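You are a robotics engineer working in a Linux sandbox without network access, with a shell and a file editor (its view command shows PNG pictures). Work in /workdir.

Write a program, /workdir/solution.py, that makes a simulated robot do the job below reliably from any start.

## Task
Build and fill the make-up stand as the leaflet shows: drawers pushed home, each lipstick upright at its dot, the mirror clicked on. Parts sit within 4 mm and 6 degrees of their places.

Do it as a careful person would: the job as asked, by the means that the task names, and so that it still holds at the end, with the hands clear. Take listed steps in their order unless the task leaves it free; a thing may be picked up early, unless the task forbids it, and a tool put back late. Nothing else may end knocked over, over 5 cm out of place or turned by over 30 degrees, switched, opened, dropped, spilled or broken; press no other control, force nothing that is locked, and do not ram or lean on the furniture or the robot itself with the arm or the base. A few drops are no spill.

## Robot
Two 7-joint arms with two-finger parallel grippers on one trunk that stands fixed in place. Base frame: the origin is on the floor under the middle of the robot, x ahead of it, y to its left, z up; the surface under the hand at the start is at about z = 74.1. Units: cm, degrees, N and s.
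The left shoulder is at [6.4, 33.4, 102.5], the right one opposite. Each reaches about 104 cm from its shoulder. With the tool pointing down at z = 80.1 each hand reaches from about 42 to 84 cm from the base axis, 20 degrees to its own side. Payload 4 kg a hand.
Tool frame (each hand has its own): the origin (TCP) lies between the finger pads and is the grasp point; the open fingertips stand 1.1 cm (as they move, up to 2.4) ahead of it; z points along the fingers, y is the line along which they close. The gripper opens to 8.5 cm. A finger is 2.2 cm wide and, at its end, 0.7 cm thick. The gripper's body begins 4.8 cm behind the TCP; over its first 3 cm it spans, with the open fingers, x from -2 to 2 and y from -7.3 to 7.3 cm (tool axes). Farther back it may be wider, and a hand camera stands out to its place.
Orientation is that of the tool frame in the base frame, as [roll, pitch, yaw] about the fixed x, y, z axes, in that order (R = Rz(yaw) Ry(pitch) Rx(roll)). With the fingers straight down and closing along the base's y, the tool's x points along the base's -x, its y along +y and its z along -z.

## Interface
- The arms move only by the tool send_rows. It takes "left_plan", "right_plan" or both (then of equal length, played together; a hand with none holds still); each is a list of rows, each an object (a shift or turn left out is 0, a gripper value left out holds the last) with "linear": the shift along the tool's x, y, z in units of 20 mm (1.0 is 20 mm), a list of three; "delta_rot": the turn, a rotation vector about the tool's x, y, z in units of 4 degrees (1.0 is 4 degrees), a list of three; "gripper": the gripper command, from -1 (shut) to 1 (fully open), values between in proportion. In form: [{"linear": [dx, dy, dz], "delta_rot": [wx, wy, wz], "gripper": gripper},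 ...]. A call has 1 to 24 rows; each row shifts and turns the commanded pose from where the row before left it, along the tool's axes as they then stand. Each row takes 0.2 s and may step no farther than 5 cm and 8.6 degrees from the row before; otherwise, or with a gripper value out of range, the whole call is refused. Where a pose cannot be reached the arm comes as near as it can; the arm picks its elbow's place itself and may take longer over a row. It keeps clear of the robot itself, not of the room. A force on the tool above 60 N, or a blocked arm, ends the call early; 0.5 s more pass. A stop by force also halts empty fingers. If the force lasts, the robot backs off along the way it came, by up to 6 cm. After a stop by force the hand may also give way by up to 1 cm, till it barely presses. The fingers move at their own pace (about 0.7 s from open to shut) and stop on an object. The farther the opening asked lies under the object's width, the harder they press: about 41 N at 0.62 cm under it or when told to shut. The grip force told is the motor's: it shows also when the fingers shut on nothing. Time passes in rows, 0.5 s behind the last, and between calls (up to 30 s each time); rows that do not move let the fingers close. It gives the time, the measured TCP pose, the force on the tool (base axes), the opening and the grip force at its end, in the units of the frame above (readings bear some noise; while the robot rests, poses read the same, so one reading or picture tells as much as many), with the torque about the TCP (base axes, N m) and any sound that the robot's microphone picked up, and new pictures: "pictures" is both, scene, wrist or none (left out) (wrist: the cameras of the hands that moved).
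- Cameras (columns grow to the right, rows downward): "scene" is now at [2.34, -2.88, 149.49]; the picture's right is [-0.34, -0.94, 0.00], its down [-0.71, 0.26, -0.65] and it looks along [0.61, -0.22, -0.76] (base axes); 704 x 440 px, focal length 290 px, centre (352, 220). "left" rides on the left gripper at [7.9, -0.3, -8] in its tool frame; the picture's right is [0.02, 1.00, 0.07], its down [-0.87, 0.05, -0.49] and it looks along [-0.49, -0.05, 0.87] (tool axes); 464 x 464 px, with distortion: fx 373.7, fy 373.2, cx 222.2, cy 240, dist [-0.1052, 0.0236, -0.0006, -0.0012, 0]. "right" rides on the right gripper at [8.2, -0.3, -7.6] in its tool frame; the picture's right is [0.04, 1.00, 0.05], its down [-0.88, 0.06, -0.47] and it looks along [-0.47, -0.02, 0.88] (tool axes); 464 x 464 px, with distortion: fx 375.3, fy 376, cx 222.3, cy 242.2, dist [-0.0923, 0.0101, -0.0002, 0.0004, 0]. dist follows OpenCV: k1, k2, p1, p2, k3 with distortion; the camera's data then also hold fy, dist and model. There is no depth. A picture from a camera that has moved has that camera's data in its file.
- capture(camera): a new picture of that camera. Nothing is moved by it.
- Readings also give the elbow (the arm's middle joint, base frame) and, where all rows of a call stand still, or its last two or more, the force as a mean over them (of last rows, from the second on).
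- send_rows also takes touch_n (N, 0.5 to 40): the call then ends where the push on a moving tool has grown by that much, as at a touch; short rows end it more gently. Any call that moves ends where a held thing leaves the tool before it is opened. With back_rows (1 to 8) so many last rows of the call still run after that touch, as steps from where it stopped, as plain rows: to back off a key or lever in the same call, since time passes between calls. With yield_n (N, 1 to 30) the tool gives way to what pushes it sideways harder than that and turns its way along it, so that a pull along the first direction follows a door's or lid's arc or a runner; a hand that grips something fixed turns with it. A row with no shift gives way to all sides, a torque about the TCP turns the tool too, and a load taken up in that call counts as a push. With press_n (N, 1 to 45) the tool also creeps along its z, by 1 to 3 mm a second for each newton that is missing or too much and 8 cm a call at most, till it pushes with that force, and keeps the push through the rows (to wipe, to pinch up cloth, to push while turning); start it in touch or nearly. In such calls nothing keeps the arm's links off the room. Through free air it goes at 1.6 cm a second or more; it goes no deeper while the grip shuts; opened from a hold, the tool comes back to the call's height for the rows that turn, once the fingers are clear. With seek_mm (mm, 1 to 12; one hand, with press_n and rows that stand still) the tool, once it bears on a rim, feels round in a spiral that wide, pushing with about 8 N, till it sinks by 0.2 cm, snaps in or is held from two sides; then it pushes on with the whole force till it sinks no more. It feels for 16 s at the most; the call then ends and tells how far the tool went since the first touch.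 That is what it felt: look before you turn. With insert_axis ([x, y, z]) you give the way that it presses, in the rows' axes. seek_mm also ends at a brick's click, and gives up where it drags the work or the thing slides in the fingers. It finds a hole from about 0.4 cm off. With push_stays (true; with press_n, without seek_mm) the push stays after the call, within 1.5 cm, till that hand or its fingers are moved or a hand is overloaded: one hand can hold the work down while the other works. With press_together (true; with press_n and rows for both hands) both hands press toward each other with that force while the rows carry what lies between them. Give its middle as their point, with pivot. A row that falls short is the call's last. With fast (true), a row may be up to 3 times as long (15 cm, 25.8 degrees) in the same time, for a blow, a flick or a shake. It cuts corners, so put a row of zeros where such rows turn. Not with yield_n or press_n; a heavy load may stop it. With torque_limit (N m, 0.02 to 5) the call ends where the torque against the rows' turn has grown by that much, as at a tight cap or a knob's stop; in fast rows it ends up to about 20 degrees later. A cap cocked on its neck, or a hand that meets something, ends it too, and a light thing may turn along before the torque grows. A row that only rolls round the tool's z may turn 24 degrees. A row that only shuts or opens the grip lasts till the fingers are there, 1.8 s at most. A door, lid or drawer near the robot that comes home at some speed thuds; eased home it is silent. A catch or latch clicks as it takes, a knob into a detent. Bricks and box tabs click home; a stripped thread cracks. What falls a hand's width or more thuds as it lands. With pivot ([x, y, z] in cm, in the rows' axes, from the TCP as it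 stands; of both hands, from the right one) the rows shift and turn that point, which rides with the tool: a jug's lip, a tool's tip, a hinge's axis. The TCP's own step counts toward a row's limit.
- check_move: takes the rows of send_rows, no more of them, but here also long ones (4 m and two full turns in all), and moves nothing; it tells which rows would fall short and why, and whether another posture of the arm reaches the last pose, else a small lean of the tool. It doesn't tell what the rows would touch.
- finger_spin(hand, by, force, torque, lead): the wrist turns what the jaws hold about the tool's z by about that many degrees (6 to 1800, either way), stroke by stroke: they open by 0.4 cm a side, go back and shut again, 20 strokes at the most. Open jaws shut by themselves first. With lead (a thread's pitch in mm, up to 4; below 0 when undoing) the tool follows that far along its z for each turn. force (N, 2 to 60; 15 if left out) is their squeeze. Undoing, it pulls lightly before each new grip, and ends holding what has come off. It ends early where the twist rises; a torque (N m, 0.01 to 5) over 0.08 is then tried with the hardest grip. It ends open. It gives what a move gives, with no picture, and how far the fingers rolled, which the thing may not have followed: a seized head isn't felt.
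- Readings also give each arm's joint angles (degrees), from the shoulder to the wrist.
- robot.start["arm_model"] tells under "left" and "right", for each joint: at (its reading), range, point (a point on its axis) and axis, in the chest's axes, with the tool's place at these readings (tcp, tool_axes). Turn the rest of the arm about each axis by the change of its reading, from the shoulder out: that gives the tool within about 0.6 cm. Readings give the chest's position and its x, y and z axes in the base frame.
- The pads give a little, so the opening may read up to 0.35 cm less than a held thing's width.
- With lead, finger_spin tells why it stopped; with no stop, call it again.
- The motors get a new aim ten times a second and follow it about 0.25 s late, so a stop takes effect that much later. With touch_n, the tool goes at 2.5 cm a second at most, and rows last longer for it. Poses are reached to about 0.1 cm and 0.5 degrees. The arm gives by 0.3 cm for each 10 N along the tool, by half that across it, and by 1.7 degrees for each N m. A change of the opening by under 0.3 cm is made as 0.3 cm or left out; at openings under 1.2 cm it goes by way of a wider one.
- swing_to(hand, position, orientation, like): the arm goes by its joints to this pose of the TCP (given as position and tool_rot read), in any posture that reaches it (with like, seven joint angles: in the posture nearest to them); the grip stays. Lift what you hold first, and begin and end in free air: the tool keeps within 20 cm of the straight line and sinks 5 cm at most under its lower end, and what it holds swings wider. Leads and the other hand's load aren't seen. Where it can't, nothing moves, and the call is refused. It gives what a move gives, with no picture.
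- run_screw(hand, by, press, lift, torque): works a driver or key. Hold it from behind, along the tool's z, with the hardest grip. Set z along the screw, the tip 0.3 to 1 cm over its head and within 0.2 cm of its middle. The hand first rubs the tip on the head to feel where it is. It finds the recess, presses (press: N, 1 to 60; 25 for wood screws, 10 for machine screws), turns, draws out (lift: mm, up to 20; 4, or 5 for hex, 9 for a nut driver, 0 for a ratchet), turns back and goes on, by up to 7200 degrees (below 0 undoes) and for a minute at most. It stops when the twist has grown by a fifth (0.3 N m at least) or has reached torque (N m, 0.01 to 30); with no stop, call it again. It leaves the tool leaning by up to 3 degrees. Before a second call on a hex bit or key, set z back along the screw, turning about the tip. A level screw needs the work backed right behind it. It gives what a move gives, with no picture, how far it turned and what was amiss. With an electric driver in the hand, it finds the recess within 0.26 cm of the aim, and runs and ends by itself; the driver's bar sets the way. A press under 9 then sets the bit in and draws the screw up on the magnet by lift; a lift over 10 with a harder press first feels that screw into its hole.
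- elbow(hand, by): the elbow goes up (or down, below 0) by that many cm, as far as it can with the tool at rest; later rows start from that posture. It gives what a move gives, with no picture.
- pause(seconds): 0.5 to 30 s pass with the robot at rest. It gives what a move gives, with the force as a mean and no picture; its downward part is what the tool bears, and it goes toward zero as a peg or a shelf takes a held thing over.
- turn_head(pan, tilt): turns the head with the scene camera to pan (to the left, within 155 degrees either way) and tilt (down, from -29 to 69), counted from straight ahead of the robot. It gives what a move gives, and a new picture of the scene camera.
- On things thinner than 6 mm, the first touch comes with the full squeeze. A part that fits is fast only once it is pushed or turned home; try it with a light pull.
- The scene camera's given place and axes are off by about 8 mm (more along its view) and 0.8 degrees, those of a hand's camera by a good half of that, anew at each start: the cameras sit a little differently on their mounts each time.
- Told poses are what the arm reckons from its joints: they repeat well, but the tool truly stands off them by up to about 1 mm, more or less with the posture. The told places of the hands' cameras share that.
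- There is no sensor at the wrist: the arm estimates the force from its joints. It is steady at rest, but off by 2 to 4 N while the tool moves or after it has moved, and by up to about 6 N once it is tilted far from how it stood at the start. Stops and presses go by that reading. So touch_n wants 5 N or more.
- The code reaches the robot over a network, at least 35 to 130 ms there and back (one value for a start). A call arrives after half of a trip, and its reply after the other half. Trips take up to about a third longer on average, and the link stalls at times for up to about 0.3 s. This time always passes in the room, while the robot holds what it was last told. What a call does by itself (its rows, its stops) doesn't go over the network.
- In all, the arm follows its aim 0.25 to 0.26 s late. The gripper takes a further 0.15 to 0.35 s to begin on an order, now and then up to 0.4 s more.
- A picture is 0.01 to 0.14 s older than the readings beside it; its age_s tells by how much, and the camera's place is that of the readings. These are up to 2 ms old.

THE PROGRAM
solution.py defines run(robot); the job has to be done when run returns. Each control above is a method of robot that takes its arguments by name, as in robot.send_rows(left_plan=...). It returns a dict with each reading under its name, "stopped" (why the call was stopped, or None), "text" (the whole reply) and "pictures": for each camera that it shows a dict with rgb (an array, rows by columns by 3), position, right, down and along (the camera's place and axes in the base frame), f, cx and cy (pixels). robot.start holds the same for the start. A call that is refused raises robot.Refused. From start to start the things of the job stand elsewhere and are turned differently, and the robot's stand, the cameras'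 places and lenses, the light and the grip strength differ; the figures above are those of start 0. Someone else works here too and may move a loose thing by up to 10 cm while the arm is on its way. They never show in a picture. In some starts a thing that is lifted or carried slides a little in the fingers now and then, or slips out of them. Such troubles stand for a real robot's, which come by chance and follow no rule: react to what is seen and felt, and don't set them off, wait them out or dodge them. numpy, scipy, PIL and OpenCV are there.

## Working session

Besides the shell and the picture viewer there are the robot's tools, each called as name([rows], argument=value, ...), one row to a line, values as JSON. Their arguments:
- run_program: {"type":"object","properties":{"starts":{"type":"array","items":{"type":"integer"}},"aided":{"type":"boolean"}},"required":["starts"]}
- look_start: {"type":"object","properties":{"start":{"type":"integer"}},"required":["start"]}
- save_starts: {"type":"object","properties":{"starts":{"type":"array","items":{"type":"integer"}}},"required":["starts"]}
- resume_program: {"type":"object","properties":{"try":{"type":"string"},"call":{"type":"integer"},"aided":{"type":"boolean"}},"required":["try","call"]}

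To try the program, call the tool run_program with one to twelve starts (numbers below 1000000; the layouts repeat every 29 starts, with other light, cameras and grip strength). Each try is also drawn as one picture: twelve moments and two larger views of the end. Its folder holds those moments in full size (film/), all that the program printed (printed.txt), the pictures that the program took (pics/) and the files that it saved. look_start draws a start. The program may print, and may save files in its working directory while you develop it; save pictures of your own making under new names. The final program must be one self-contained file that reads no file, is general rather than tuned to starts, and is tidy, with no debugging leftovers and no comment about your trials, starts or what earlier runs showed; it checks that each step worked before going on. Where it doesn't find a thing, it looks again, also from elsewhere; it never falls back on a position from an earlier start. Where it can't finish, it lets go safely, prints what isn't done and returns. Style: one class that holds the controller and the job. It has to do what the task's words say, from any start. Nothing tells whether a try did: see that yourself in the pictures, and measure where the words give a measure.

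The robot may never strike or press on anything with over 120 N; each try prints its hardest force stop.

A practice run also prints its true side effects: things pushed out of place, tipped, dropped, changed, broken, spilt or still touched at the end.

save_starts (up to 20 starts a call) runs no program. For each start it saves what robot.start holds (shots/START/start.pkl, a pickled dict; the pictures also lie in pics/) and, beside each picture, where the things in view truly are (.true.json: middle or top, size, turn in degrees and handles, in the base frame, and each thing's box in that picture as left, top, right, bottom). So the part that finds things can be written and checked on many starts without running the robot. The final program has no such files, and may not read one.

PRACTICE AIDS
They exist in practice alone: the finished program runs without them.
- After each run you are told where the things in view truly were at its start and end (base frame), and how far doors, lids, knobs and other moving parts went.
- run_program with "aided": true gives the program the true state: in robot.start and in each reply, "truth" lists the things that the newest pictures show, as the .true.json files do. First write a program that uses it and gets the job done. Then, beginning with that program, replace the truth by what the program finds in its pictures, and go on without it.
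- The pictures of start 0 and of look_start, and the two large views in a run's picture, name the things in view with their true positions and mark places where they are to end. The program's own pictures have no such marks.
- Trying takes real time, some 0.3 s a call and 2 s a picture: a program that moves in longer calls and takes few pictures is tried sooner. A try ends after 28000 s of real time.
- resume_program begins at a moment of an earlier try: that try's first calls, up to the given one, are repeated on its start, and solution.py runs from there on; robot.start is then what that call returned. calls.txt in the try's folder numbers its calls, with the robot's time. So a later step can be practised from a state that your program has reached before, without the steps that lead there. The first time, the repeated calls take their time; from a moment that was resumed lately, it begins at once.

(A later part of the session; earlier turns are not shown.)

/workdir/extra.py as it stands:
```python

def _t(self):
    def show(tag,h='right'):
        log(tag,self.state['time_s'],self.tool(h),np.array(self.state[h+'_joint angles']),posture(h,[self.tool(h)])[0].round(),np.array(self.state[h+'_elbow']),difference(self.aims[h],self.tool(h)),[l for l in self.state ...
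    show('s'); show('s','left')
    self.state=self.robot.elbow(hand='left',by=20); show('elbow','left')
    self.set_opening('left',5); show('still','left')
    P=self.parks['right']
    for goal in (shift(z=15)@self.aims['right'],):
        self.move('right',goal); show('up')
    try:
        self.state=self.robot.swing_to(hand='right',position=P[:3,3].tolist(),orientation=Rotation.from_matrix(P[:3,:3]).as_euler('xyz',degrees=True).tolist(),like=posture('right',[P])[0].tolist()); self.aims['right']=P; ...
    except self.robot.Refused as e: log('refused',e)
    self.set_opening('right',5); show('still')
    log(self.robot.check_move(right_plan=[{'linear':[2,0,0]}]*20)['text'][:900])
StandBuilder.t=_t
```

```bash
cd /workdir && cat src/h_hold.py src/i_plan.py
```

```text
    # ------------------------------------------------------------ measuring

    def measure(self, views, items, spreads):
        """Fits things to close views, as the first view's arm reckons; returns the support of each."""
        free = [(item, self.spread(item, spread), item.pose) for item, spread in zip(items, spreads)]
        for item, spread, _ in free:
            all_seen = sightings(views, [item], self.things)
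            if all_seen:
                search(all_seen, item, spread, lambda seen: leverage(seen, placed(seen.subject, seen.view)))
        errors = [(view.error, ARM_ERROR, pose()) for view in views[1:]]
        for tolerances in ((3, 2, 1.5), (1.2, 1, .8, .8)):
            all_seen = sightings(views, items, self.things)
            adjust(all_seen, free + errors, tolerances)
        shares = [support([seen for seen in all_seen if seen.subject is item])[0] for item in items]
        log('measure', *[w for (i, _, p), s in zip(free, shares) for w in (i.name, s, difference(p, i.pose))], *[difference(pose(), v.error.pose) for v in views[1:]])  #D
        log_fit(self, items[0].name.split()[0], views, items)  #D
        return shares

    def landmark(self):
        """The part by which the whole stand is placed: the deck once it is on, else the base."""
        return [part for part in self.stand if part.name in ('base', 'deck')][-1]

    def measure_at_stand(self, views, items, spreads):
        landmark = self.landmark()
        before = landmark.pose
        *shares, share = self.measure(views, items + [landmark], spreads + [ON_TABLE / [2, 2, 1, 1, 1, 3]])
        if share < .4:
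            landmark.pose = before
            raise RuntimeError('the stand is not where it was')
        for part in self.stand:
            if all(part is not item for item in items + [landmark]):
                part.pose = landmark.pose @ inverse(before) @ part.pose
        return shares

    def both_views(self, hand, part, low_end=99):
        """A picture of a part by the hand that works on it, and one from the side by the other hand."""
        tool = self.tool(hand)
        points = apply(self.where(part), spread_out(part.shape.skin[part.shape.skin[:, 2] < low_end], 60))
        own_ray = unit(points.mean(0) - (tool @ self.mounts[hand].told)[:3, 3])

        def dislike(rays):
            return 14 * (1 - abs(rays @ tool[:3, 1])) + 20 * (rays @ own_ray) ** 2

        aside = self.look_at(points, 20 + part.shape.radius, dislike, [OTHER[hand]])
        return [self.picture(hand)] + aside

    # ------------------------------------------------------------ planning grips

    def size_grips(self):
        """Gives each grip its tool pose in the part's frame, and keeps those in which only the pads touch the part."""
        for kind in self.kinds.values():
            sized = []
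            for grip in kind.grips:
                width = grip.width * self.scale
                frame = pose(grip.point * self.scale) @ grip.axes @ shift(z=grip.reach - fingertip(width))
                points = apply(inverse(frame), kind.shape.skin)
                beyond = (abs(points[:, 1]) > width / 2 + .06) | (points[:, 2] < -4.2)
                if gap_to(hand_shape(round(width, 1)), pose(), points[beyond], 1) > .25:
                    sized.append(Record(**{**vars(grip), 'width': width, 'frame': frame}))
            kind.grips = sized

    def hold_costs(self, hand, tools):
        tilts = np.degrees(np.arccos(np.clip(-tools[:, 2, 2], -1, 1)))
        near = (tilts < 72) & (norm(tools[:, :3, 3] - WRIST_TO_TCP * tools[:, :3, 2] - shoulder(hand), axis=1) < UPPER_ARM + FOREARM)
        costs = np.full(len(tools), np.inf)
        if near.any():
            costs[near] = self.strain(hand, tools[near]) + .002 * tilts[near] ** 2
        return costs

    def holds(self, part, hand, places, grip):
        """The ways for a hand to reach a part with one grip at any of the places, the cheapest first."""
        turns = self.kinds[part.name].turns
        poses = (np.array(places)[:, None] @ turns).reshape(-1, 4, 4)
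        costs = self.hold_costs(hand, poses @ grip.frame) + grip.cost / 2
        return [Record(hand=hand, grip=grip, pose=poses[i], place=i // len(turns), turned=turns[i % len(turns)], cost=costs[i])
                for i in np.argsort(costs) if costs[i] < np.inf]

    def fit_hand(self, part, frame, grip, points, rises=(0, 2.5, 5)):
        """What it costs to have the hand on a part at a pose, and the opening to come and go with."""
        tool = frame @ grip.frame
        shut = self.clearance(hand_shape(round(grip.width, 1)), [shift(z=rise) @ tool for rise in rises], points, 1.5)
        best = -1., None
        for play in (1.2, .7, .35, .17) if shut > .08 else ():
            opening = round(min(grip.width + 2 * play, WIDE_OPEN), 1)
            body, way_in = hand_shape(opening), [tool @ shift(z=-back) for back in (0, 1.5, 3.5, STAND_OFF)]
            around = self.clearance(body, way_in, points, 1.5)
            own = self.clearance(body, way_in, apply(frame, part.shape.skin), play)
            best = max(best, (min(around, shut, 1.3 * own), opening))
            if around > play:
                break
        return (2.5 / best[0] - 1.6 if best[0] > .08 else np.inf), best[1]

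    def best_hold(self, part, holds, points, limit=np.inf, extra=lambda hold: 0.):
        """The cheapest of the holds for which there is room, if it costs less than the limit."""
        best = None
        for hold in holds:
            if hold.cost >= limit:
                break
            hold.cost += extra(hold)
            if hold.cost < limit:
                squeeze, hold.opening = self.fit_hand(part, hold.pose, hold.grip, points)
                hold.cost += squeeze
            if hold.cost < limit:
                best, limit = hold, hold.cost
        return best

    def plan_carry(self, part, places, extra=lambda hold: 0., limit=np.inf):
        """The best way for one hand to take a part to one of the places, or None; extra adds to the cost of the last hold."""
        points, best = self.obstacles([part]), None
        pairs = [(self.holds(part, hand, [part.pose], grip), self.holds(part, hand, places, grip))
                 for hand in SIDES for grip in self.kinds[part.name].grips]
        for takes, puts in sorted(filter(all, pairs), key=lambda pair: pair[0][0].cost + pair[1][0].cost):
            take = self.best_hold(part, takes, points, limit - puts[0].cost)
            put = take and self.best_hold(part, puts, points, limit - take.cost, extra)
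            if put:
                limit = take.cost + put.cost
                best = Record(part=part, take=take, put=put, meeting=None, cost=limit)
        log_plan(best, part)  #D
        return best

    def plan_handover(self, part, places, extra=lambda hold: 0., limit=np.inf):
        """The best way to take a part with one hand and put it in one of the places with the other, or None."""
        kind, points, best = self.kinds[part.name], self.obstacles([part]), None
        takes, puts = ([hold for hand in SIDES for grip in kind.grips
                        for hold in [self.best_hold(part, self.holds(part, hand, poses, grip), points, limit - HANDOVER, more)]
                        if hold] for poses, more in (([part.pose], lambda hold: 0.), (places, extra)))
        pairs = [(take, put) for take in takes for put in puts if take.hand != put.hand]
        for take, put in sorted(pairs, key=lambda pair: pair[0].cost + pair[1].cost):
            cost = take.cost + put.cost + HANDOVER
            for turned in kind.turns[::max(kind.symmetry // 4, 1)] if cost + 6 < limit else ():
                meeting = self.plan_meeting(part, take, put, turned, points)
                if meeting and cost + meeting.cost < limit:
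                    limit = cost + meeting.cost
                    best = Record(part=part, take=take, put=put, meeting=meeting, cost=limit)
        log_plan(best, part)  #D
        return best

    def plan_meeting(self, part, take, put, turned, points):
        """Where in the air two hands can both hold a part, as the hold of the second; None if they are in each other's way."""
        frames = {take.hand: take.grip.frame, put.hand: turned @ put.grip.frame}
        left, right = (apply(frames[hand], [(0, 0, 1), (0, 0, -6), (0, 0, -16)]) for hand in SIDES)
        if (norm(left - right, axis=1) < [2.4, 5.5, 11.5]).any():
            return None
        giver = np.vstack([apply(frames[take.hand], hand_shape(round(take.grip.width + play, 1), True).skin) for play in (0, 1.2)])
        opening = round(min(put.grip.width + 1.4, WIDE_OPEN), 1)
        gap = min(gap_to(hand_shape(opening), frames[put.hand] @ shift(z=-back), giver, 2.5) for back in (0, 3, STAND_OFF))
        if gap < .8:
            return None
        level = aligning(left[2] - right[2], Y)
        ahead = apply(level, (left + right)[0] - (left + right)[2])
        level = turn(Y, heading([-ahead[2], ahead[0]])) @ level @ pose(-(left + right)[0] / 2)
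        choices = np.array(list(itertools.product((56, 48, 64), (0, -14, 14), (20, 28, 36), (0, -25, 25), (0, -25, -50), (0, -30, 30))))
        poses = np.array([shift(x, y, self.height + z) @ turn(Z, yaw) @ turn(Y, pitch) @ turn(X, roll)
                          for x, y, z, roll, pitch, yaw in choices]) @ level
        costs = sum(self.strain(hand, poses @ frames[hand], 12) for hand in SIDES) + abs(choices - choices[0]) @ [0, .1, .3, .03, .03, .03]
        for index in np.argsort(costs)[:np.isfinite(costs).sum()]:
            bodies = [(part.shape, poses[index])] + [(hand_shape(WIDE_OPEN), poses[index] @ frames[hand]) for hand in SIDES]
            if all(self.clearance(body, [frame], points, 4) > 3.9 for body, frame in bodies):
                return Record(hand=put.hand, grip=put.grip, offered=poses[index], turned=turned, opening=opening,
                              cost=costs[index] / 2 + 8 / gap - 3.2)
        return None
```

```bash
cd /workdir && cat src/j_put.py src/k_room.py src/m_job.py
```

```text
    # ------------------------------------------------------------ taking and putting

    def grasp(self, part, hold):
        """Closes a hand on a part, after a close look at where it is now."""
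        hand, frame, turned = hold.hand, hold.grip.frame, hold.turned
        goal = self.where(part) @ turned @ frame
        self.set_opening(hand, hold.opening)
        self.travel(hand, goal @ shift(z=-STAND_OFF), [goal, shift(z=8) @ goal])
        upward = abs(self.where(part)[2, :3])
        spread = np.r_[.25, .25, .25, 2, 2, 2] if part.hand else np.r_[.2 - .16 * upward, .3 + 2 * upward]
        if self.measure([self.picture(hand)], [part], [spread])[0] < .4:
            raise RuntimeError(f'the {part.name} is not where it was')
        part.pose = part.pose @ turned
        goal = self.where(part) @ frame
        lead = self.steer(hand, goal @ shift(z=-4.2), 2 * Z, (hold.opening - hold.grip.width) / 7)
        if self.move(hand, goal @ lead, touch_n=9) and apart(self.tool(hand), goal)[0] > .5:
            self.move(hand, goal @ shift(z=-STAND_OFF))
            raise RuntimeError(f'the fingers met something on their way to the {part.name}')
        self.set_opening(hand, 0)
        if abs(self.opening(hand) + .1 - hold.grip.width) > .35 or self.opening(hand) < .06:
            self.let_go(hand, hold.opening)
            raise RuntimeError(f'the fingers did not close on the {part.name}')
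        sliding = difference(frame, inverse(self.where(part)) @ self.tool(hand)) * [1, 0, 1, 0, 1, 0]
        part.pose, part.hand, part.grip = inverse(nudged(frame, sliding)), hand, hold.grip

    def fetch(self, plan):
        """Gets a part into the hand that is to put it down."""
        part, hand = plan.part, plan.take.hand
        if not part.hand:
            self.grasp(part, plan.take)
            self.move(hand, shift(z=part.sunk + 3) @ self.aims[hand], step=.8)
            part.sunk = 0.
            self.check_held(part)
        if part.hand != plan.put.hand:
            self.travel(hand, plan.meeting.offered @ inverse(part.pose))
            self.measure(self.both_views(hand, part), [part], [self.in_hand_spread(part)])
            self.grasp(part, plan.meeting)
            self.let_go(hand, plan.take.grip.width + 1.2)
            self.park(hand)
            self.check_held(part)

    def check_held(self, part):
        if self.opening(part.hand) < .06:
            raise RuntimeError(f'the {part.name} has slipped out of the fingers')

    def let_go(self, hand, opening):
        self.set_opening(hand, opening)
        for part in self.held(hand):
            part.pose, part.hand = self.where(part), None
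        self.move(hand, self.aims[hand] @ shift(z=-STAND_OFF), step=1.2)

    def steer(self, hand, goal, tip, tolerance=.05):
        """Moves to a pose and takes out the arm's lag until a point on the tool is in place; returns the aim's lead."""
        lead = pose()
        for _ in range(4):
            self.move(hand, goal @ lead, step=.7)
            miss = difference(self.tool(hand), goal)
            if norm((apply(goal, tip) - apply(self.tool(hand), tip)) * [1, 1, .5]) < tolerance and norm(miss[3:]) < 7 * tolerance:
                break
            lead = nudged(lead, .7 * miss)
        return lead

    def lower(self, part, end, depth, force=14):
        """Lowers a held part into a seat of that depth; returns how far it stops short."""
        hand, goal = part.hand, end @ inverse(part.pose)
        lead = self.steer(hand, shift(z=depth + .3) @ goal, part.pose[:3, 3])
        self.move(hand, shift(z=-.06) @ goal @ lead, step=.22, touch_n=force)
        return self.where(part)[2, 3] - end[2, 3]

    def in_hand_spread(self, part, doubt=1):
        """How far a part may have slid and turned between the pads."""
        closing = part.grip.closing
        return np.r_[.06 + .35 * doubt * (1 - closing), .6 + 3 * doubt * closing]

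    def sight(self, part, doubt):
        """Measures a held part against the stand, and the mirror also against its post; tells whether it was made out."""
        self.check_held(part)
        items, spreads, before = [part], [self.in_hand_spread(part, doubt)], part.pose
        if part.name == 'mirror':
            items, spreads = items + [part.place.host.part], spreads + [[.08, .08, .05, 1, 1, 1.5]]
        seen = self.measure_at_stand(self.both_views(part.hand, part, 3.5), items, spreads)[0] > .45
        part.pose = part.pose if seen else before
        return seen

    def insert(self, part, put):
        """Lowers a held part into its seat in the stand."""
        hand, depth = part.hand, self.kinds[part.name].depth * self.scale
        goal = seat_of(part.place) @ put.turned @ inverse(part.pose)
        hover = pose((depth + 1.8) * Z + .9 * (part.name == 'back panel') * self.base.pose[:3, 1])
        self.travel(hand, hover @ goal, [goal, goal @ shift(z=-STAND_OFF)])
        for doubt in (1, 2, 3, 2):
            if self.sight(part, doubt):
                end = seat_of(part.place) @ put.turned
                if self.lower(part, end, depth) > .3:
                    self.play({hand: [self.aims[hand]] * 2}, press_n=12, seek_mm=4, insert_axis=(-goal[2, :3]).tolist())
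                self.check_held(part)
                short = self.where(part)[2, 3] - end[2, 3]
                log('short', part.name, short)  #D
                if short < .3:
                    return
                self.move(hand, shift(z=depth + 1.8 - short) @ self.aims[hand], step=.8)
                self.aims[hand] = self.tool(hand)
        raise RuntimeError(f'the {part.name} does not go in')

    def click_on(self, mirror):
        """Presses the held mirror down on its pin, harder and harder, until it is heard to click."""
        hand, start = mirror.hand, self.aims[mirror.hand]

        def clicked():
            return 'snap' in self.heard or 'click' in self.heard

        for _ in range(8):
            if clicked() or self.move(hand, shift(z=-.3) @ self.aims[hand], step=.15) or self.state[hand + '_wrist_force'][2] > 40:
                break
        log('press', difference(seat_of(mirror.place), self.where(mirror)), self.state[hand + '_wrist_force'], self.heard)  #D
        self.move(hand, shift(z=self.tool(hand)[2, 3] - start[2, 3] + 3 * (not clicked())) @ start, step=.4)
        if not clicked():
            raise RuntimeError('the mirror does not click')

    def slide_in(self, drawer, put):
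        """Rests the rear of a held drawer on the base and leads it into its bay, as far as the hand has room."""
        hand, last = drawer.hand, RELEASES[put.place]

        def tool_at(out, rise):
            return seat_of(drawer.place) @ shift(0, -out * self.scale, rise) @ inverse(drawer.pose)

        self.travel(hand, tool_at(DRAWN_OUT, .7), [tool_at(last, 0)])
        for _ in range(4):
            self.sight(drawer)
            self.move(hand, tool_at(ON_LEDGE, .6), step=.5, touch_n=7)
            lead = self.steer(hand, tool_at(ON_LEDGE, .06), apply(drawer.pose, drawer.shape.high[1] * Y), .08)
            self.move(hand, tool_at(last, .1) @ lead, step=.5, touch_n=7)
            self.check_held(drawer)
            log('slid', difference(seat_of(drawer.place), self.where(drawer)))  #D
            if apart(self.tool(hand), tool_at(last, .1))[0] < 1:
                return
            self.move(hand, tool_at(ON_LEDGE, .1) @ lead, step=.5, touch_n=12)
            self.move(hand, tool_at(DRAWN_OUT, .7), step=.5, touch_n=12)
        raise RuntimeError('the drawer does not go in')

    def plan_push(self, drawer):
        """The hand and the pose of its shut fingers, in the drawer's frame, with which to push on the knob."""
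        fist, points, options = hand_shape(0.), self.obstacles([drawer]), []
        ends = np.array([seat_of(drawer.place), drawer.pose @ shift(y=-1.5)])
        for grip in PUSHES:
            frame = pose(grip.point * self.scale) @ grip.axes @ shift(z=1 - fingertip(0))
            for _ in range(6):
                frame = shift(y=gap_to(fist, frame, drawer.shape.skin, 9)) @ frame
            free = self.clearance(fist, ends @ frame, points, 1.5)
            options += [(self.strain(hand, ends @ frame).sum() + grip.cost + .002 * grip.lean ** 2 + 2.5 / free, hand, frame)
                        for hand in SIDES if free > .25]
        cost, hand, frame = min(options, key=lambda option: option[0], default=(np.inf, None, None))
        if cost == np.inf:
            raise RuntimeError('no hand reaches the knob')
        return hand, frame

    def push_home(self, drawer):
        """Pushes on a drawer's knob with shut fingers until the drawer meets the back panel."""
        hand, frame = self.plan_push(drawer)
        self.set_opening(hand, 0)
        self.travel(hand, drawer.pose @ shift(0, -1.5, 4) @ frame, [seat_of(drawer.place) @ frame])
        self.look_over(drawer, hand)
        self.move(hand, drawer.pose @ shift(y=-1.2) @ frame, touch_n=9)
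        self.move(hand, seat_of(drawer.place) @ shift(y=.12) @ frame, step=.35, touch_n=7)
        drawer.pose = seat_of(drawer.place) @ shift(y=min(difference(seat_of(drawer.place), self.tool(hand) @ inverse(frame))[1], 0))
        self.move(hand, drawer.pose @ shift(y=-1.5) @ frame, step=.7)
        self.move(hand, shift(z=6) @ self.aims[hand])
        self.look_over(drawer, hand)
        if not self.seated(drawer):
            raise RuntimeError('the drawer is not home')

    def look_over(self, part, hand):
        """Measures a part that has been let go in the stand."""
        if self.measure_at_stand(self.both_views(hand, part), [part], [IN_STAND])[0] < .4:
            raise RuntimeError(f'the {part.name} is not in its place')
        log('PLACED', part.name, self.misplacement(part))  #D

    def misplacement(self, part):
        """The step from where a part's middle belongs to where it is."""
        seat, middle = seat_of(part.place), pose(part.shape.centre)
        nearest = min(part.pose @ self.kinds[part.name].turns, key=lambda frame: apart(frame, seat)[1])
        return self.spread(part, difference(seat @ middle, nearest @ middle))

    def seated(self, part):
        step = self.misplacement(part)
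        return norm(step[:3]) < .36 and norm(step[3:]) < 5

    # ------------------------------------------------------------ making room

    def floor_plan(self):
        """Points that cover, seen from above, the holders and each loose thing."""
        clouds = [(None, self.holders)] + [(item, apply(item.pose, item.shape.skin)) for item in self.loose()]
        return [(item, np.unique(np.round(points[:, :2] / .8) * .8, axis=0)) for item, points in clouds if len(points)]

    def in_the_way(self, floor_plan, frames, area, margin):
        """The things that come within the margin of an area of the stand, with the stand at any of the frames."""
        return [item for item, points in floor_plan if frames and plan_gaps(frames, points, area * self.scale).min() < margin]

    def reach_rating(self):
        """Returns a function that rates a pose of the stand by how hard the remaining work is to do there."""
        jobs = []  # for each, its choices: the tool's pose on the base at the end and on the way in, and each hand's cost to fetch
        for place in self.open_places():
            kind, parts = self.kinds[place.name], self.loose(place.name)
            way_in = shift(y=-DRAWN_OUT * self.scale) if place.name == 'drawer' else shift(z=4)
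            typical = {(tuple(grip.closing), round(grip.lean / 20), grip.flip): grip
                       for grip in sorted(kind.grips, key=lambda grip: -grip.cost - abs(grip.lean) / 100) if grip.cost < 8}
            jobs.append([])
            for grip in typical.values():
                take = [min([hold.cost for hold in self.holds(parts[0], hand, [parts[len(jobs) % len(parts)].pose], grip)],
                            default=100) for hand in SIDES]
                jobs[-1] += [(tool, way_in @ tool, take) for tool in place.on_base @ kind.turns[::max(kind.symmetry // 8, 1)] @ grip.frame]
            if place.name == 'drawer':
                pushes = [place.on_base @ shift(0, -9.5, 4) @ grip.axes for grip in PUSHES if grip.axes[1, 2] > -.1]
                jobs.append([(tool, shift(y=-6) @ tool, [0, 0]) for tool in pushes])
        ends, entries, takes = map(np.array, zip(*sum(jobs, [])))
        firsts = np.cumsum([0] + [len(job) for job in jobs[:-1]])

        def rating(frame):
            puts = np.array([self.hold_costs(hand, frame @ np.vstack([ends, entries])).reshape(2, -1).max(0) for hand in SIDES]).T
            direct = np.minimum.reduceat(takes + puts, firsts)
            passed = np.minimum.reduceat(takes, firsts) + np.minimum.reduceat(puts, firsts)[:, ::-1] + 2 * HANDOVER
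            return np.minimum(np.minimum(direct, passed).min(1), 300).sum() / 2

        return rating

    def plan_stand(self):
        """The way along which to slide the base to where both hands reach it well and the drawers have room in front."""
        start, floor_plan, rating = levelled(self.base.pose, self.height), self.floor_plan(), self.reach_rating()
        corners = np.array([(x, y, 0) for x in FOOTPRINT[0] for y in FOOTPRINT[1]]) * self.scale * .95
        staying = [(item, points) for item, points in floor_plan if not item or item.name not in ('upright', 'back panel', 'deck')]
        tall = np.vstack([points for item, points in staying if item and item.shape.high[2] > 7.5])
        options = []
        for x, y, angle in itertools.product(range(-30, 13, 3), range(-21, 22, 3), range(-165, 166, 15)):
            count, end = int(np.ceil(np.hypot(x, y) / 2 + abs(angle) / 8)), shift(x, y) @ start @ turn(Z, angle)
            if count and not self.margins[cells_of(apply(end, corners))].all():
                continue
            in_front = self.in_the_way(staying, [end], FORECOURT, 1.3)
            if not all(map(self.movable, in_front)):
                continue
            way = [shift(x * t, y * t) @ start @ turn(Z, angle * t) for t in np.linspace(0, 1, count + 1)]
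            blockers = self.in_the_way(floor_plan, way[1:], FOOTPRINT, 1.3)
            if all(map(self.movable, blockers)):
                crowding = max(7 - plan_gaps([end], tall, FORECOURT * self.scale).min(), 0) ** 2
                clearing = 12 * len(set(map(id, in_front + blockers))) + 15 * sum(item.name == 'drawer' for item in blockers)
                options.append((clearing + 20 * (count > 0) + .7 * count + crowding, way))
        best = np.inf, [start]
        for effort, way in sorted(options, key=lambda option: option[0])[:1200]:
            if effort + 30 < best[0]:
                best = min(best, (effort + rating(way[-1]), way), key=lambda option: option[0])
        log('stand', len(options), 'stay', rating(start), 'best', best[0], rating(best[1][-1]), start, best[1][-1])  #D
        return best[1]

    def movable(self, item):
        return bool(item) and item.name.endswith(('lipstick', 'drawer')) and not item.stays
< truncated lines 256-283 >
...      self.travel(hand, shift(z=3) @ put.pose @ inverse(item.pose))
        self.check_held(item)
        self.measure(self.both_views(hand, item), [item], [self.in_hand_spread(item)])
        self.lower(item, put.pose, .3, 6)
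        self.let_go(hand, put.opening)
        item.pose = levelled(item.pose, self.height)

    def drag(self):
        """Slides the base by an upright that sits in it, as far along its way as one grip goes."""
        way, upright, points, best = self.way, self.stand[-1], self.obstacles(self.stand), None
        frames = np.array(way) @ inverse(self.base.pose)
        for hand, grip in itertools.product(SIDES, self.kinds['upright'].grips):
            for hold in self.holds(upright, hand, [upright.pose], grip) if grip.cost == 0 else ():
                costs = self.hold_costs(hand, frames @ hold.pose @ grip.frame)
                rolls = posture(hand, frames @ hold.pose @ grip.frame)[:, 6]
                hold.count = np.argmin(np.r_[(costs < 14) & (abs(np.unwrap(rolls, period=360)) < 180), False])
                hold.cost += 10 * (len(way) - hold.count) + costs[:hold.count].max(initial=0)
                if hold.count > 1 and (not best or hold.cost < best.cost):
                    tools = frames[:hold.count] @ hold.pose @ grip.frame
                    if self.clearance(hand_shape(3.), tools, points, 1) > .5:
                        best, hold.opening = hold, 3.
        if not best:
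            raise RuntimeError('no hand can slide the base any farther')
        log('DRAG', best.hand, best.grip.lean, best.count, len(way))  #D
        self.grasp(upright, best)
        tools = list(frames[:best.count] @ self.aims[best.hand])
        if self.arm_gap(best.hand, tools) < 5:
            self.park(OTHER[best.hand])
        start = self.tool(best.hand)
        self.play({best.hand: [nudged(first, difference(first, second) * t) for first, second in zip(tools, tools[1:])
                               for t in (.25, .5, .75, 1)]}, touch_n=14)
        self.base.pose = levelled(self.tool(best.hand) @ inverse(start) @ self.base.pose, self.height)
        self.let_go(best.hand, best.opening)
        self.measure(self.both_views(best.hand, self.base), [self.base], [ON_TABLE])
        upright.pose = self.base.pose @ upright.place.seat
        self.way = way[best.count - 1:]

    # ------------------------------------------------------------ the job

    def loose(self, name=None):
        return [item for item in self.things if name in (None, item.name) and not item.hand
                and all(item is not part for part in self.stand)]

    def lay_out_places(self):
        """The places of all parts, each with its step in the leaflet and its pose on the part that carries it."""
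        def add(step, name, host, *seat):
            seat = pose(np.array(seat) * self.scale)
            self.places.append(Record(step=step, name=name, host=host, seat=seat, on_base=host.on_base @ seat, part=None))
            return self.places[-1]

        base = Record(part=self.base, on_base=pose())
        for x in SLOTS:
            add(2, 'upright', base, x, SLOT_Y, BASE_TOP - TAB)
        add(3, 'back panel', base, 0, GROOVE_Y, BASE_TOP - TAB)
        deck = add(4, 'deck', base, 0, SLOT_Y, BASE_TOP + STOREY)
        for x in BAYS:
            add(5, 'drawer', base, x, DRAWER_Y, BASE_TOP)
        for shade, x in zip(SHADES, HOLES):
            add(6, shade + ' lipstick', deck, x, HOLE_Y, HOLE_FLOOR)
        for name, xs in CUPS.items():
            for x in xs:
                add(7, name, deck, x, CUP_Y, DECK_TOP)
        add(9, 'mirror', add(8, 'post', deck, 0, CUP_Y, DECK_TOP), 0, 0, POST_TOP)

    def open_places(self):
        return [place for place in self.places if not place.part]

    def plan_delivery(self, places):
        """The cheapest plan to fill one of the places, or None."""
        best = None
        for planner, place in itertools.product((self.plan_carry, self.plan_handover), places):
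            for part in self.loose(place.name):
                ends, extra = [seat_of(place)], lambda hold: 0.
                if place.name == 'drawer':
                    ends, entry = [ends[0] @ shift(y=-out * self.scale) for out in RELEASES], ends[0] @ shift(0, -DRAWN_OUT * self.scale, .15)
                    points = self.obstacles(self.stand + [part])
                    if self.clearance(part.shape, [entry @ shift(0, y, z) for y, z in ((0, 0), (3, 0), (0, 4))], points, 1) < .6:
                        continue

                    def extra(hold):
                        cost = 2 * hold.place + self.strain(hold.hand, (entry @ hold.grip.frame)[None])[0]
                        return cost + self.fit_hand(part, entry, hold.grip, points)[0] if cost < np.inf else cost

                limit = best.cost if best else np.inf
                plan = planner(part, ends, extra, limit) if planner == self.plan_carry or limit > HANDOVER + 8 else None
                if plan:
                    best, part.place = plan, place
        return best

    def plan_step(self):
        """A plan to fill one of the places that come next in the leaflet, or else to make room for that."""
        step = min(place.step for place in self.open_places())
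        places = [place for place in self.open_places() if place.step == step]
        plan = self.plan_delivery(places)
        if plan:
            log_plan(plan, plan.part, 'CHOSEN')  #D
            return plan
        floor_plan = [(item, points) for item, points in self.floor_plan() if self.movable(item)]
        wanted = KDTree(np.vstack([points for item, points in self.floor_plan() if item and item.name == places[0].name]))
        blockers = self.in_the_way(floor_plan, [self.base.pose] * (places[0].name == 'drawer'), FORECOURT, 1.)
        blockers = blockers or [item for item, points in floor_plan if 0 < wanted.query(points)[0].min() < 4]
        if not blockers:
            raise RuntimeError(f'no hand can bring the {places[0].name} to its place')
        return self.plan_aside(min(blockers, key=lambda item: item.shape.radius))

    def read_dots(self):
        """Gives each hole in the holder to the lipstick whose colour its dot has."""
        deck, places = self.landmark(), [place for place in self.places if place.name.endswith('lipstick')]
        dots = np.array([(x, DOT_Y, HOLDER_TOP) for x in HOLES]) * self.scale
        middles, spreads = np.array([COLOURS[shade] for shade in SHADES]).transpose(1, 0, 2)
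        views = self.look_round(apply(deck.pose, dots.mean(0)), 30, 2)
        self.measure_at_stand(views, [], [])
        misfit = np.zeros((len(dots), len(SHADES)))
        for view in views:
            points = apply(deck.pose, dots)
            found = sample(tones(view), project(view, camera_of(view), points))
            misfit += visible(view, points, self.things)[:, None] * norm((found[:, None] - middles) / spreads, axis=2)
        if not misfit.all():
            raise RuntimeError('the dots are not all in sight')
        for place, shade in zip(places, linear_sum_assignment(misfit)[1]):
            place.name = SHADES[shade] + ' lipstick'
        log('DOTS', [place.name[:4] for place in places], np.diag(misfit), (misfit + 99 * np.eye(6)).min(1))  #D
        self.dots_read = True

    def carry_out(self, plan):
        part, hand = plan.part, plan.put.hand
        self.fetch(plan)
        if not part.place:
            return self.set_down(part, plan.put)
        self.heard = ''
        (self.slide_in if part.name == 'drawer' else self.insert)(part, plan.put)
        if part.name == 'mirror':
            self.click_on(part)
        self.let_go(hand, plan.put.opening)
        try:
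            if part.name != 'drawer':
                self.look_over(part, hand)
                if not self.seated(part):
                    raise RuntimeError(f'the {part.name} does not sit right')
        finally:
            self.stand.append(part)
            part.place.part = part

    def open_drawers(self):
        return [part for part in self.stand if part.name == 'drawer' and not self.seated(part)]

    def advance(self):
        """Does the next piece of the work."""
        if not any(map(self.held, SIDES)):
            self.plan = None
            if self.open_drawers():
                return self.push_home(self.open_drawers()[0])
            if self.landmark() is not self.base and not self.dots_read:
                return self.read_dots()
            if len(self.stand) == 2 and not self.way:
                self.way = self.plan_stand()
            rest = (self.way or [])[1:]
            blockers = list(filter(self.movable, self.in_the_way(self.floor_plan(), rest, FOOTPRINT, 1.3)))
            if rest and not blockers:
                return self.drag()
            self.plan = self.plan_aside(blockers[0]) if rest else self.plan_step()
        self.carry_out(self.plan)

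    # ------------------------------------------------------------ mishaps

    def still_there(self, item, views):
        """Whether a thing is about where it was, if need be by a closer look; brings its pose up to date."""
        before, upward = item.pose, abs(item.pose[2, :3])
        for closer in (False, True):
            views = self.look_round(apply(before, item.shape.centre), 22 + item.shape.radius, 2) if closer else views
            result = fit(item, views, self.spread(item, np.r_[.25 - .15 * upward, 1 + upward]), self.things)
            log('still', item.name, result.support, result.amount, difference(before, item.pose))  #D
            if result.support > .5 and result.amount > 15 or closer and result.amount < 15:
                return True
            item.pose = before
        return False

    def take_out(self, item):
        """Notes that a thing has no place in the stand."""
        self.stand = [part for part in self.stand if part is not item]
        for place in self.places:
            place.part = None if place.part is item else place.part

    def lose(self, item):
        item.pose, item.hand = self.where(item), None
        self.take_out(item)
        self.things = [other for other in self.things if other is not item]
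        self.lost.append(item)

    def inspect_stand(self, views):
        """Checks that the stand is where it was, and that each part on top or in front sits in its place."""
        landmark = self.landmark()
        before = landmark.pose
        close = self.look_round(before[:3, 3] + 3 * Z, 36, 4)
        views += close
        if not self.still_there(landmark, close):
            known, self.things = self.things, [item for item in self.things if all(item is not part for part in self.stand)]
            try:
                landmark.pose = self.find(landmark.name, views, before[:3, 3], [(shift(z=before[2, 3] - self.height), 0.)]).pose
            finally:
                self.things = known
        for part in self.stand:
            part.pose = part.pose if part is landmark else landmark.pose @ inverse(before) @ part.pose
        for part in self.stand[[part is landmark for part in self.stand].index(True) + 1:][::-1]:
            if not self.still_there(part, close):
                self.lose(part)
            elif not self.seated(part) and part.name not in ('drawer', 'mirror'):
                log('UNSEATED', part.name, self.misplacement(part))  #D
                self.take_out(part)

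    def take_stock(self):
        """Looks at the whole table again after a mishap, and finds what has fallen or has been moved."""
        for hand in SIDES:
            for item in self.held(hand) if self.opening(hand) < .06 else ():
                self.lose(item)
        for hand in sorted(SIDES, key=lambda side: len(self.held(side))):
            self.park(hand)
        views = self.sweep()
        self.inspect_stand(views)
        for item in self.loose():
            if item.name != 'leaflet' and not self.still_there(item, views):
                self.lose(item)
        while self.lost:
            item, kind = self.lost[0], self.kinds[self.lost[0].name]
            near = np.r_[apply(item.pose, item.shape.centre)[:2], self.height + 2]
            views += self.look_round(near, 32, 3)
            stances = [(kind.stance, kind.sunk)] + [(resting(kind.shape, fall), 0.) for fall in kind.falls]
            found = self.find(item.name, views, near, stances, height_doubt=.4, tilt_doubt=4)
            log('REFOUND', found.name, found.pose)  #D
            log_fit(self, 'refound', views[-3:], [found])  #D
            self.lost.pop(0)
        if self.way and len(self.way) > 1:
            self.way = None

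    def lay_down(self, hand):
        """Lays what a hand holds on a free spot of the table."""
        cells = GRID_ORIGIN + CELL * np.argwhere(self.margins > 8)
        room = np.minimum(KDTree(self.obstacles()[:, :2]).query(cells)[0], 14)
        spot = cells[np.argmax(room - .3 * abs(norm(cells - shoulder(hand)[:2], axis=1) - 52))]
        above = pose(np.r_[spot, self.height + 22], self.aims[hand][:3, :3])
        self.travel(hand, above)
        self.move(hand, shift(z=-20) @ above, step=.5, touch_n=7)
        item, = self.held(hand)
        self.let_go(hand, self.opening(hand) + 2)
        self.lose(item)

    def work(self):
        """Goes on with the job from wherever it stands."""
        if not self.stand:
            self.survey()
            self.size_grips()
            self.stand = [self.base]
            self.lay_out_places()
        while self.open_places() or self.open_drawers():
            log_point(self, len(self.stand))  #D
            self.advance()
        log_point(self, 'end')  #D
        self.inspect_stand([])
        log('FINAL', *[w for part in self.stand[1:] for w in (part.name[:4], round(norm(self.misplacement(part)[:3]), 2), round(norm(self.misplacement(part)[3:])))])  #D
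        if self.open_places() or self.open_drawers():
            raise RuntimeError('a part has left its place')

    def run(self):
        troubles = (RuntimeError, LookupError, ValueError, self.robot.Refused)
        for attempt in range(ATTEMPTS):
            try:
                if attempt and self.stand:
                    self.take_stock()
                self.work()
                break
            except troubles as trouble:
                print(f'Mishap: {trouble}.')
                log('MISHAP', trouble, '>'.join(f.name for f in traceback.extract_tb(trouble.__traceback__)[1:])); log_point(self, 'mishap')  #D
                if self.plan:
                    self.plan.take.grip.cost += 4
        for hand in SIDES:
            with contextlib.suppress(*troubles):
                if self.held(hand):
                    self.lay_down(hand)
            with contextlib.suppress(*troubles):
                self.park(hand)
        undone = [item.name for item in self.open_drawers() + self.open_places()] if self.stand else ['the whole stand']
        print('Not done: ' + ', '.join(undone) + '.' if undone else 'The stand is built and filled.')
```

```bash
cd /workdir && sed -n 62,105p src/k_room.py; cat dry.py; cat src/z_log.py; cat lg.sh build.py
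```

```text
            if effort + 30 < best[0]:
                best = min(best, (effort + rating(way[-1]), way), key=lambda option: option[0])
        log('stand', len(options), 'stay', rating(start), 'best', best[0], rating(best[1][-1]), start, best[1][-1])  #D
        return best[1]

    def movable(self, item):
        return bool(item) and item.name.endswith(('lipstick', 'drawer')) and not item.stays

    def plan_aside(self, item):
        """A plan to stand a thing on a free spot of the table, out of the stand's way and off its forecourt."""
        others = KDTree(np.vstack([points for other, points in self.floor_plan() if other is not item]))
        outline, way = np.unique(np.round(item.shape.skin * [1, 1, 0]), axis=0), self.way or [self.base.pose]
        here, spots, costs = levelled(item.pose, self.height), [], []
        for x, y, angle in itertools.product(range(-40, 41, 2), range(-60, 61, 2), (0, -45, 45, 90) if item.name == 'drawer' else (0,)):
            spot = shift(x, y) @ here @ turn(Z, angle)
            points = apply(spot, outline)[:, :2]
            if self.margins[cells_of(points)].min() > 1.5 and others.query(spot[:2, 3])[0] > item.shape.high[0] + 1.5:
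                gap = min(others.query(points)[0].min(), plan_gaps(way, points, FOOTPRINT * self.scale).min(),
                          plan_gaps(way[-1:], points, FORECOURT * self.scale).min())
                stretch = min(norm((spot[:3, 3] - shoulder(hand))[:2]) for hand in SIDES)
                if gap > 1.8:
                    spots.append(spot)
                    costs.append(30 / min(gap, 6) + .15 * np.hypot(x, y) + .02 * abs(angle) + .5 * max(abs(stretch - 52) - 12, 0))
        order = np.argsort(costs)[:120:3]
        plan = len(order) and self.plan_carry(item, [spots[i] for i in order], lambda hold: costs[order[hold.place]])
        if not plan:
            item.stays = True
            raise RuntimeError(f'there is no room to put the {item.name} aside')
        log('ASIDE', item.name, plan.put.pose)  #D
        item.place = None
        return plan

    def set_down(self, item, put):
        hand = item.hand
        self.travel(hand, shift(z=3) @ put.pose @ inverse(item.pose))
        self.check_held(item)
        self.measure(self.both_views(hand, item), [item], [self.in_hand_spread(item)])
        self.lower(item, put.pose, .3, 6)
        self.let_go(hand, put.opening)
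        item.pose = levelled(item.pose, self.height)

    def drag(self):
        """Slides the base by an upright that sits in it, as far along its way as one grip goes."""
        way, upright, points, best = self.way, self.stand[-1], self.obstacles(self.stand), None
import sys,os; os.environ['OMP_NUM_THREADS']=os.environ['OPENBLAS_NUM_THREADS']='1'
import dev
from dev import *
class Dry(StandBuilder):
    def picture(self,hand):
        return Record(told=self.tool(hand)@self.mounts[hand].told,name=hand)
    def measure(self,views,items,spreads,*a,**k):
        for t in items:
            if not t.hand and getattr(t,'place',None) and t.name!='drawer':
                S=min(seat_of(t.place)@self.kinds[t.name].turns,key=lambda f:apart(f,t.pose)[1])
                if apart(S,t.pose)[0]<.5: t.pose=S
        if len(views)<2 and len(items)>1: self.blind.append(items[0].name)
        return [1.]*len(items)
    def grasp(self,part,hold): self.w=hold.grip.width; super().grasp(part,hold); self.w=0; self.grasps+=1
    def read_dots(self): self.dots_read=True
    def inspect_stand(self,*a): pass
class Fake:
    class Refused(Exception): pass
    def __init__(self,p): self.p=p; self.rows=0
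    def check_move(self,**kw): return dict(text='')
    def elbow(self,**kw): return self.p.state
    def send_rows(self,**kw):
        p=self.p; s=dict(p.state,stopped=None,text='',heard='snap'); LOG.calls+=1
        for h in SIDES:
            if h+'_plan' in kw:
                T=p.tool(h)
                for r in kw[h+'_plan']:
                    st=np.r_[np.array(r['linear'])*2,np.array(r['delta_rot'])*4]; assert norm(st[:3])<5 and norm(st[3:])<8.6,st
                    T=nudged(T,st); self.rows+=1
                    if 'gripper' in r: s[h+'_opening']=max((r['gripper']+1)/2*8.5,p.w if r['gripper']==-1 else 0)
                s[h+'_position']=T[:3,3]; s[h+'_tool_rot']=Rotation.from_matrix(T[:3,:3]).as_euler('xyz',degrees=True); s[h+'_joint angles']=posture(h,[T])[0]
        return s
def one(i):
    LOG.file=open(f'/workdir/w/dry{i}.txt','w'); LOG.calls=0; LOG.t0=t0=time.time(); dev.log_point=lambda s,*w: log('POINT',*w); dev.log_play=lambda *a:0
    p=ready(f'/workdir/w/{i}.pkl'); p.__class__=Dry; p.robot=Fake(p); p.w=0; p.grasps=0; p.blind=[]; p.state=dict(p.state)
    for h,side in SIDES.items():
        p.parks[h]=shift(44,side*max(44,side*p.base.pose[1,3]+42),108)@FINGERS_DOWN; T=p.aims[h]=p.parks[h].copy()
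        p.state.update({h+'_position':T[:3,3],h+'_tool_rot':Rotation.from_matrix(T[:3,:3]).as_euler('xyz',degrees=True),h+'_joint angles':posture(h,[T])[0]})
    err=''
    try: p.work()
    except Exception as e: err=repr(e)+' in '+'>'.join(f.name for f in traceback.extract_tb(e.__traceback__)[2:]); log(traceback.format_exc()); pickle.dump({k:v for k,v in p.__dict__.items() if k!='robot'},open(f'/workdir/w/fail{i}.pkl','wb'))
    L=open(LOG.file.name).read().split('\n'); C=[l.split() for l in L if 'CHOSEN' in l]
    hard=[f"{w[3]}{float(w[-1]):.0f}{'' if w[-3]=='None' else 'H'}" for w in C if float(w[-1])>24]
    faults=[round(float(l.split()[5]),1) for l in L if 'travel fault' in l and float(l.split()[5])>4]
    return f"{i}: {len(p.stand)-1}/19 grasps {p.grasps} drags {sum('DRAG' in l for l in L)} rows {p.robot.rows} {time.time()-t0:.0f}s {' '.join(hard)} faults {faults} {'blind '+str(p.blind) if p.blind else ''} {err}"
if __name__=='__main__':
    import multiprocessing as mp
    ids=sys.argv[1:] or sorted((os.path.basename(f)[:-4] for f in glob.glob('/workdir/w/[0-9]*.pkl')),key=int)
    with mp.Pool(2) as P:
        for r in P.imap(one,ids): print(r,flush=True)


# ---------------------------------------------------------------- development only
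import pickle, time, os, traceback
np.set_printoptions(precision=2, suppress=True, linewidth=200)
LOG = Record(file=None, t0=time.time(), calls=0, shots=0, talk=False)


def log(*words):
    def text(w):
        if isinstance(w, (float, np.floating)): return f'{w:.2f}'
        if isinstance(w, np.ndarray) and w.shape == (4, 4): return text(np.r_[w[:3, 3], Rotation.from_matrix(w[:3, :3]).as_euler('xyz', degrees=True).round(1)])
        if isinstance(w, np.ndarray): return '[' + ' '.join(f'{x:g}' for x in (w.ravel().round(2) + 0.)) + ']'
        return str(w)
    print(f'{LOG.calls} {time.time() - LOG.t0:.0f}s', *map(text, words), file=LOG.file, flush=True)


def log_play(self, paths, opening, options):
    if LOG.file:
        for h in paths:
            t = self.tool(h)
            log('   .', h[0], len(paths[h]), t[:3, 3], 'err', t[:3, 3] - self.aims[h][:3, 3], apart(t, self.aims[h])[1], 'F', np.array(self.state[h + '_wrist_force']),
                'open', self.opening(h), options or '', (self.state['stopped'] or '').replace('; the commanded pose is now the measured one', '').replace('the force on the tool changed by as much as was asked', 'touch'), *[l for l in self.state['text'].split('\n') if 'sound' in l or 'heard' in l or 'click' in l or 'thud' in l])


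def log_survey(self, views):
    if LOG.file:
        pickle.dump({k: v for k, v in self.__dict__.items() if k != 'robot'}, open('world.pkl', 'wb'))


def log_plan(plan, part, tag='plan'):
    if LOG.file or LOG.talk:
        log(tag, part.name, *([w for h in (plan.take, plan.put) for w in (h.hand, h.grip.point, h.grip.lean, h.cost, h.opening)] + ['meet', plan.meeting and plan.meeting.offered, 'cost', plan.cost] if plan else [None]))


def log_point(self, *words):
    if LOG.file:
        pickle.dump({k: v for k, v in self.__dict__.items() if k != 'robot'}, open(f'state_{LOG.calls}.pkl', 'wb')); log('POINT', *words)


def overlay(view, all_seen, k=2):
    im = cv2.resize((255 * (view.rgb[:, :, ::-1] / 255) ** .8).astype(np.uint8), None, fx=k, fy=k, interpolation=cv2.INTER_CUBIC)
    for s in all_seen:
        if s.view is view:
            match(s, 1.)
            for p, o, w in zip(s.pixels, s.offsets, s.strength):
                cv2.circle(im, tuple(np.rint(((p + .5) * k - .5) * 8).astype(int).tolist()), 9, (0, 255, 0) if abs(o) < 1.2 and w > .4 else (0, 0, 255), -1, cv2.LINE_AA, 3)
    return im


def log_fit(self, tag, views, items):
    if LOG.file and views:
        os.makedirs('fits', exist_ok=True)
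        seen = sightings(views, items, self.things)
        cv2.imwrite(f'fit_{LOG.calls:04d}_{tag}.jpg', np.hstack([overlay(v, seen) for v in views]), [1, 88])
        light = [Record(**{**v.__dict__, 'smooth': None, 'tones': None, 'rgb': cv2.imencode('.png', v.rgb)[1], 'hands': [(h.hand, 2 * abs(h.shape.points[:, 1]).min()) for h in v.hands]}) for v in views]
        with open('fits.pkl', 'ab') as f:
            pickle.dump(dict(call=LOG.calls, tag=tag, views=light, scale=self.scale, height=self.height, items=[[t is i for t in self.things].index(True) for i in items],
                             things=[(t.name, t.pose, t.hand, t.sunk) for t in self.things]), f)


class Recorder:
    def __init__(self, robot):
        self.robot, self.start, self.Refused = robot, robot.start, robot.Refused
        self.file = open('tape.pkl', 'wb'); self.keep('start', {}, robot.start)

    def keep(self, name, kw, reply):
        reply = dict(reply, pictures={k: dict(p, rgb=cv2.imencode('.png', p['rgb'])[1]) for k, p in (reply.get('pictures') or {}).items()})
        pickle.dump((name, kw, reply), self.file); self.file.flush()

    def __getattr__(self, name):
        def call(**kw):
            reply = getattr(self.robot, name)(**kw); LOG.calls += 1; self.keep(name, kw, reply)
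            return reply
        return call
#!/bin/bash
# usage: lg.sh run from to [all]
f=$(ls /workdir/runs/$1*/log.txt | head -1)
awk -v a=$2 -v b=$3 '($1>=a && $1<=b) || /^[A-Z][a-zA-Z]*Error/' $f | if [ -z "$4" ]; then grep -v '   \. \|look_at\|s plan '; else cat; fi | cut -d' ' -f1,3- | cut -c1-${W:-170}
import glob,sys,re
src=''.join(open(f).read() for f in sorted(glob.glob('/workdir/src/[a-y]_*.py')) if 't_mot' not in f)
if 'final' in sys.argv:
    src=''.join(l for l in src.splitlines(True) if not l.rstrip().endswith('#D'))+'\n\ndef run(robot):\n    StandBuilder(robot).run()\n'
else:
    entry=(sys.argv[1:] or ['run'])[0]
    src+=open('/workdir/src/z_log.py').read()+(open('/workdir/extra.py').read() if entry!='run' else '')+f'''

def run(robot):
    LOG.file = open('log.txt', 'w'); LOG.t0 = time.time()
    if robot.start.get('time_s', 1) > 0:
        builder = StandBuilder.__new__(StandBuilder); path = open('/workdir/resume.txt').read().strip()
        builder.__dict__.update(pickle.load(open(path, 'rb')), robot=Recorder(robot)); log('resumed', path)
        LOG.calls = int(path.split('_')[-1][:-4]) if 'state_' in path else 0
    else:
        builder = StandBuilder(Recorder(robot))
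    try:
        builder.{entry}()
    except Exception:
        log(traceback.format_exc()); print(traceback.format_exc()[-120:])
    print('calls', LOG.calls, 'real', round(time.time() - LOG.t0))
'''
open('/workdir/solution.py','w').write(src); compile(src,'solution.py','exec'); print(len(src.splitlines()),'lines')
```

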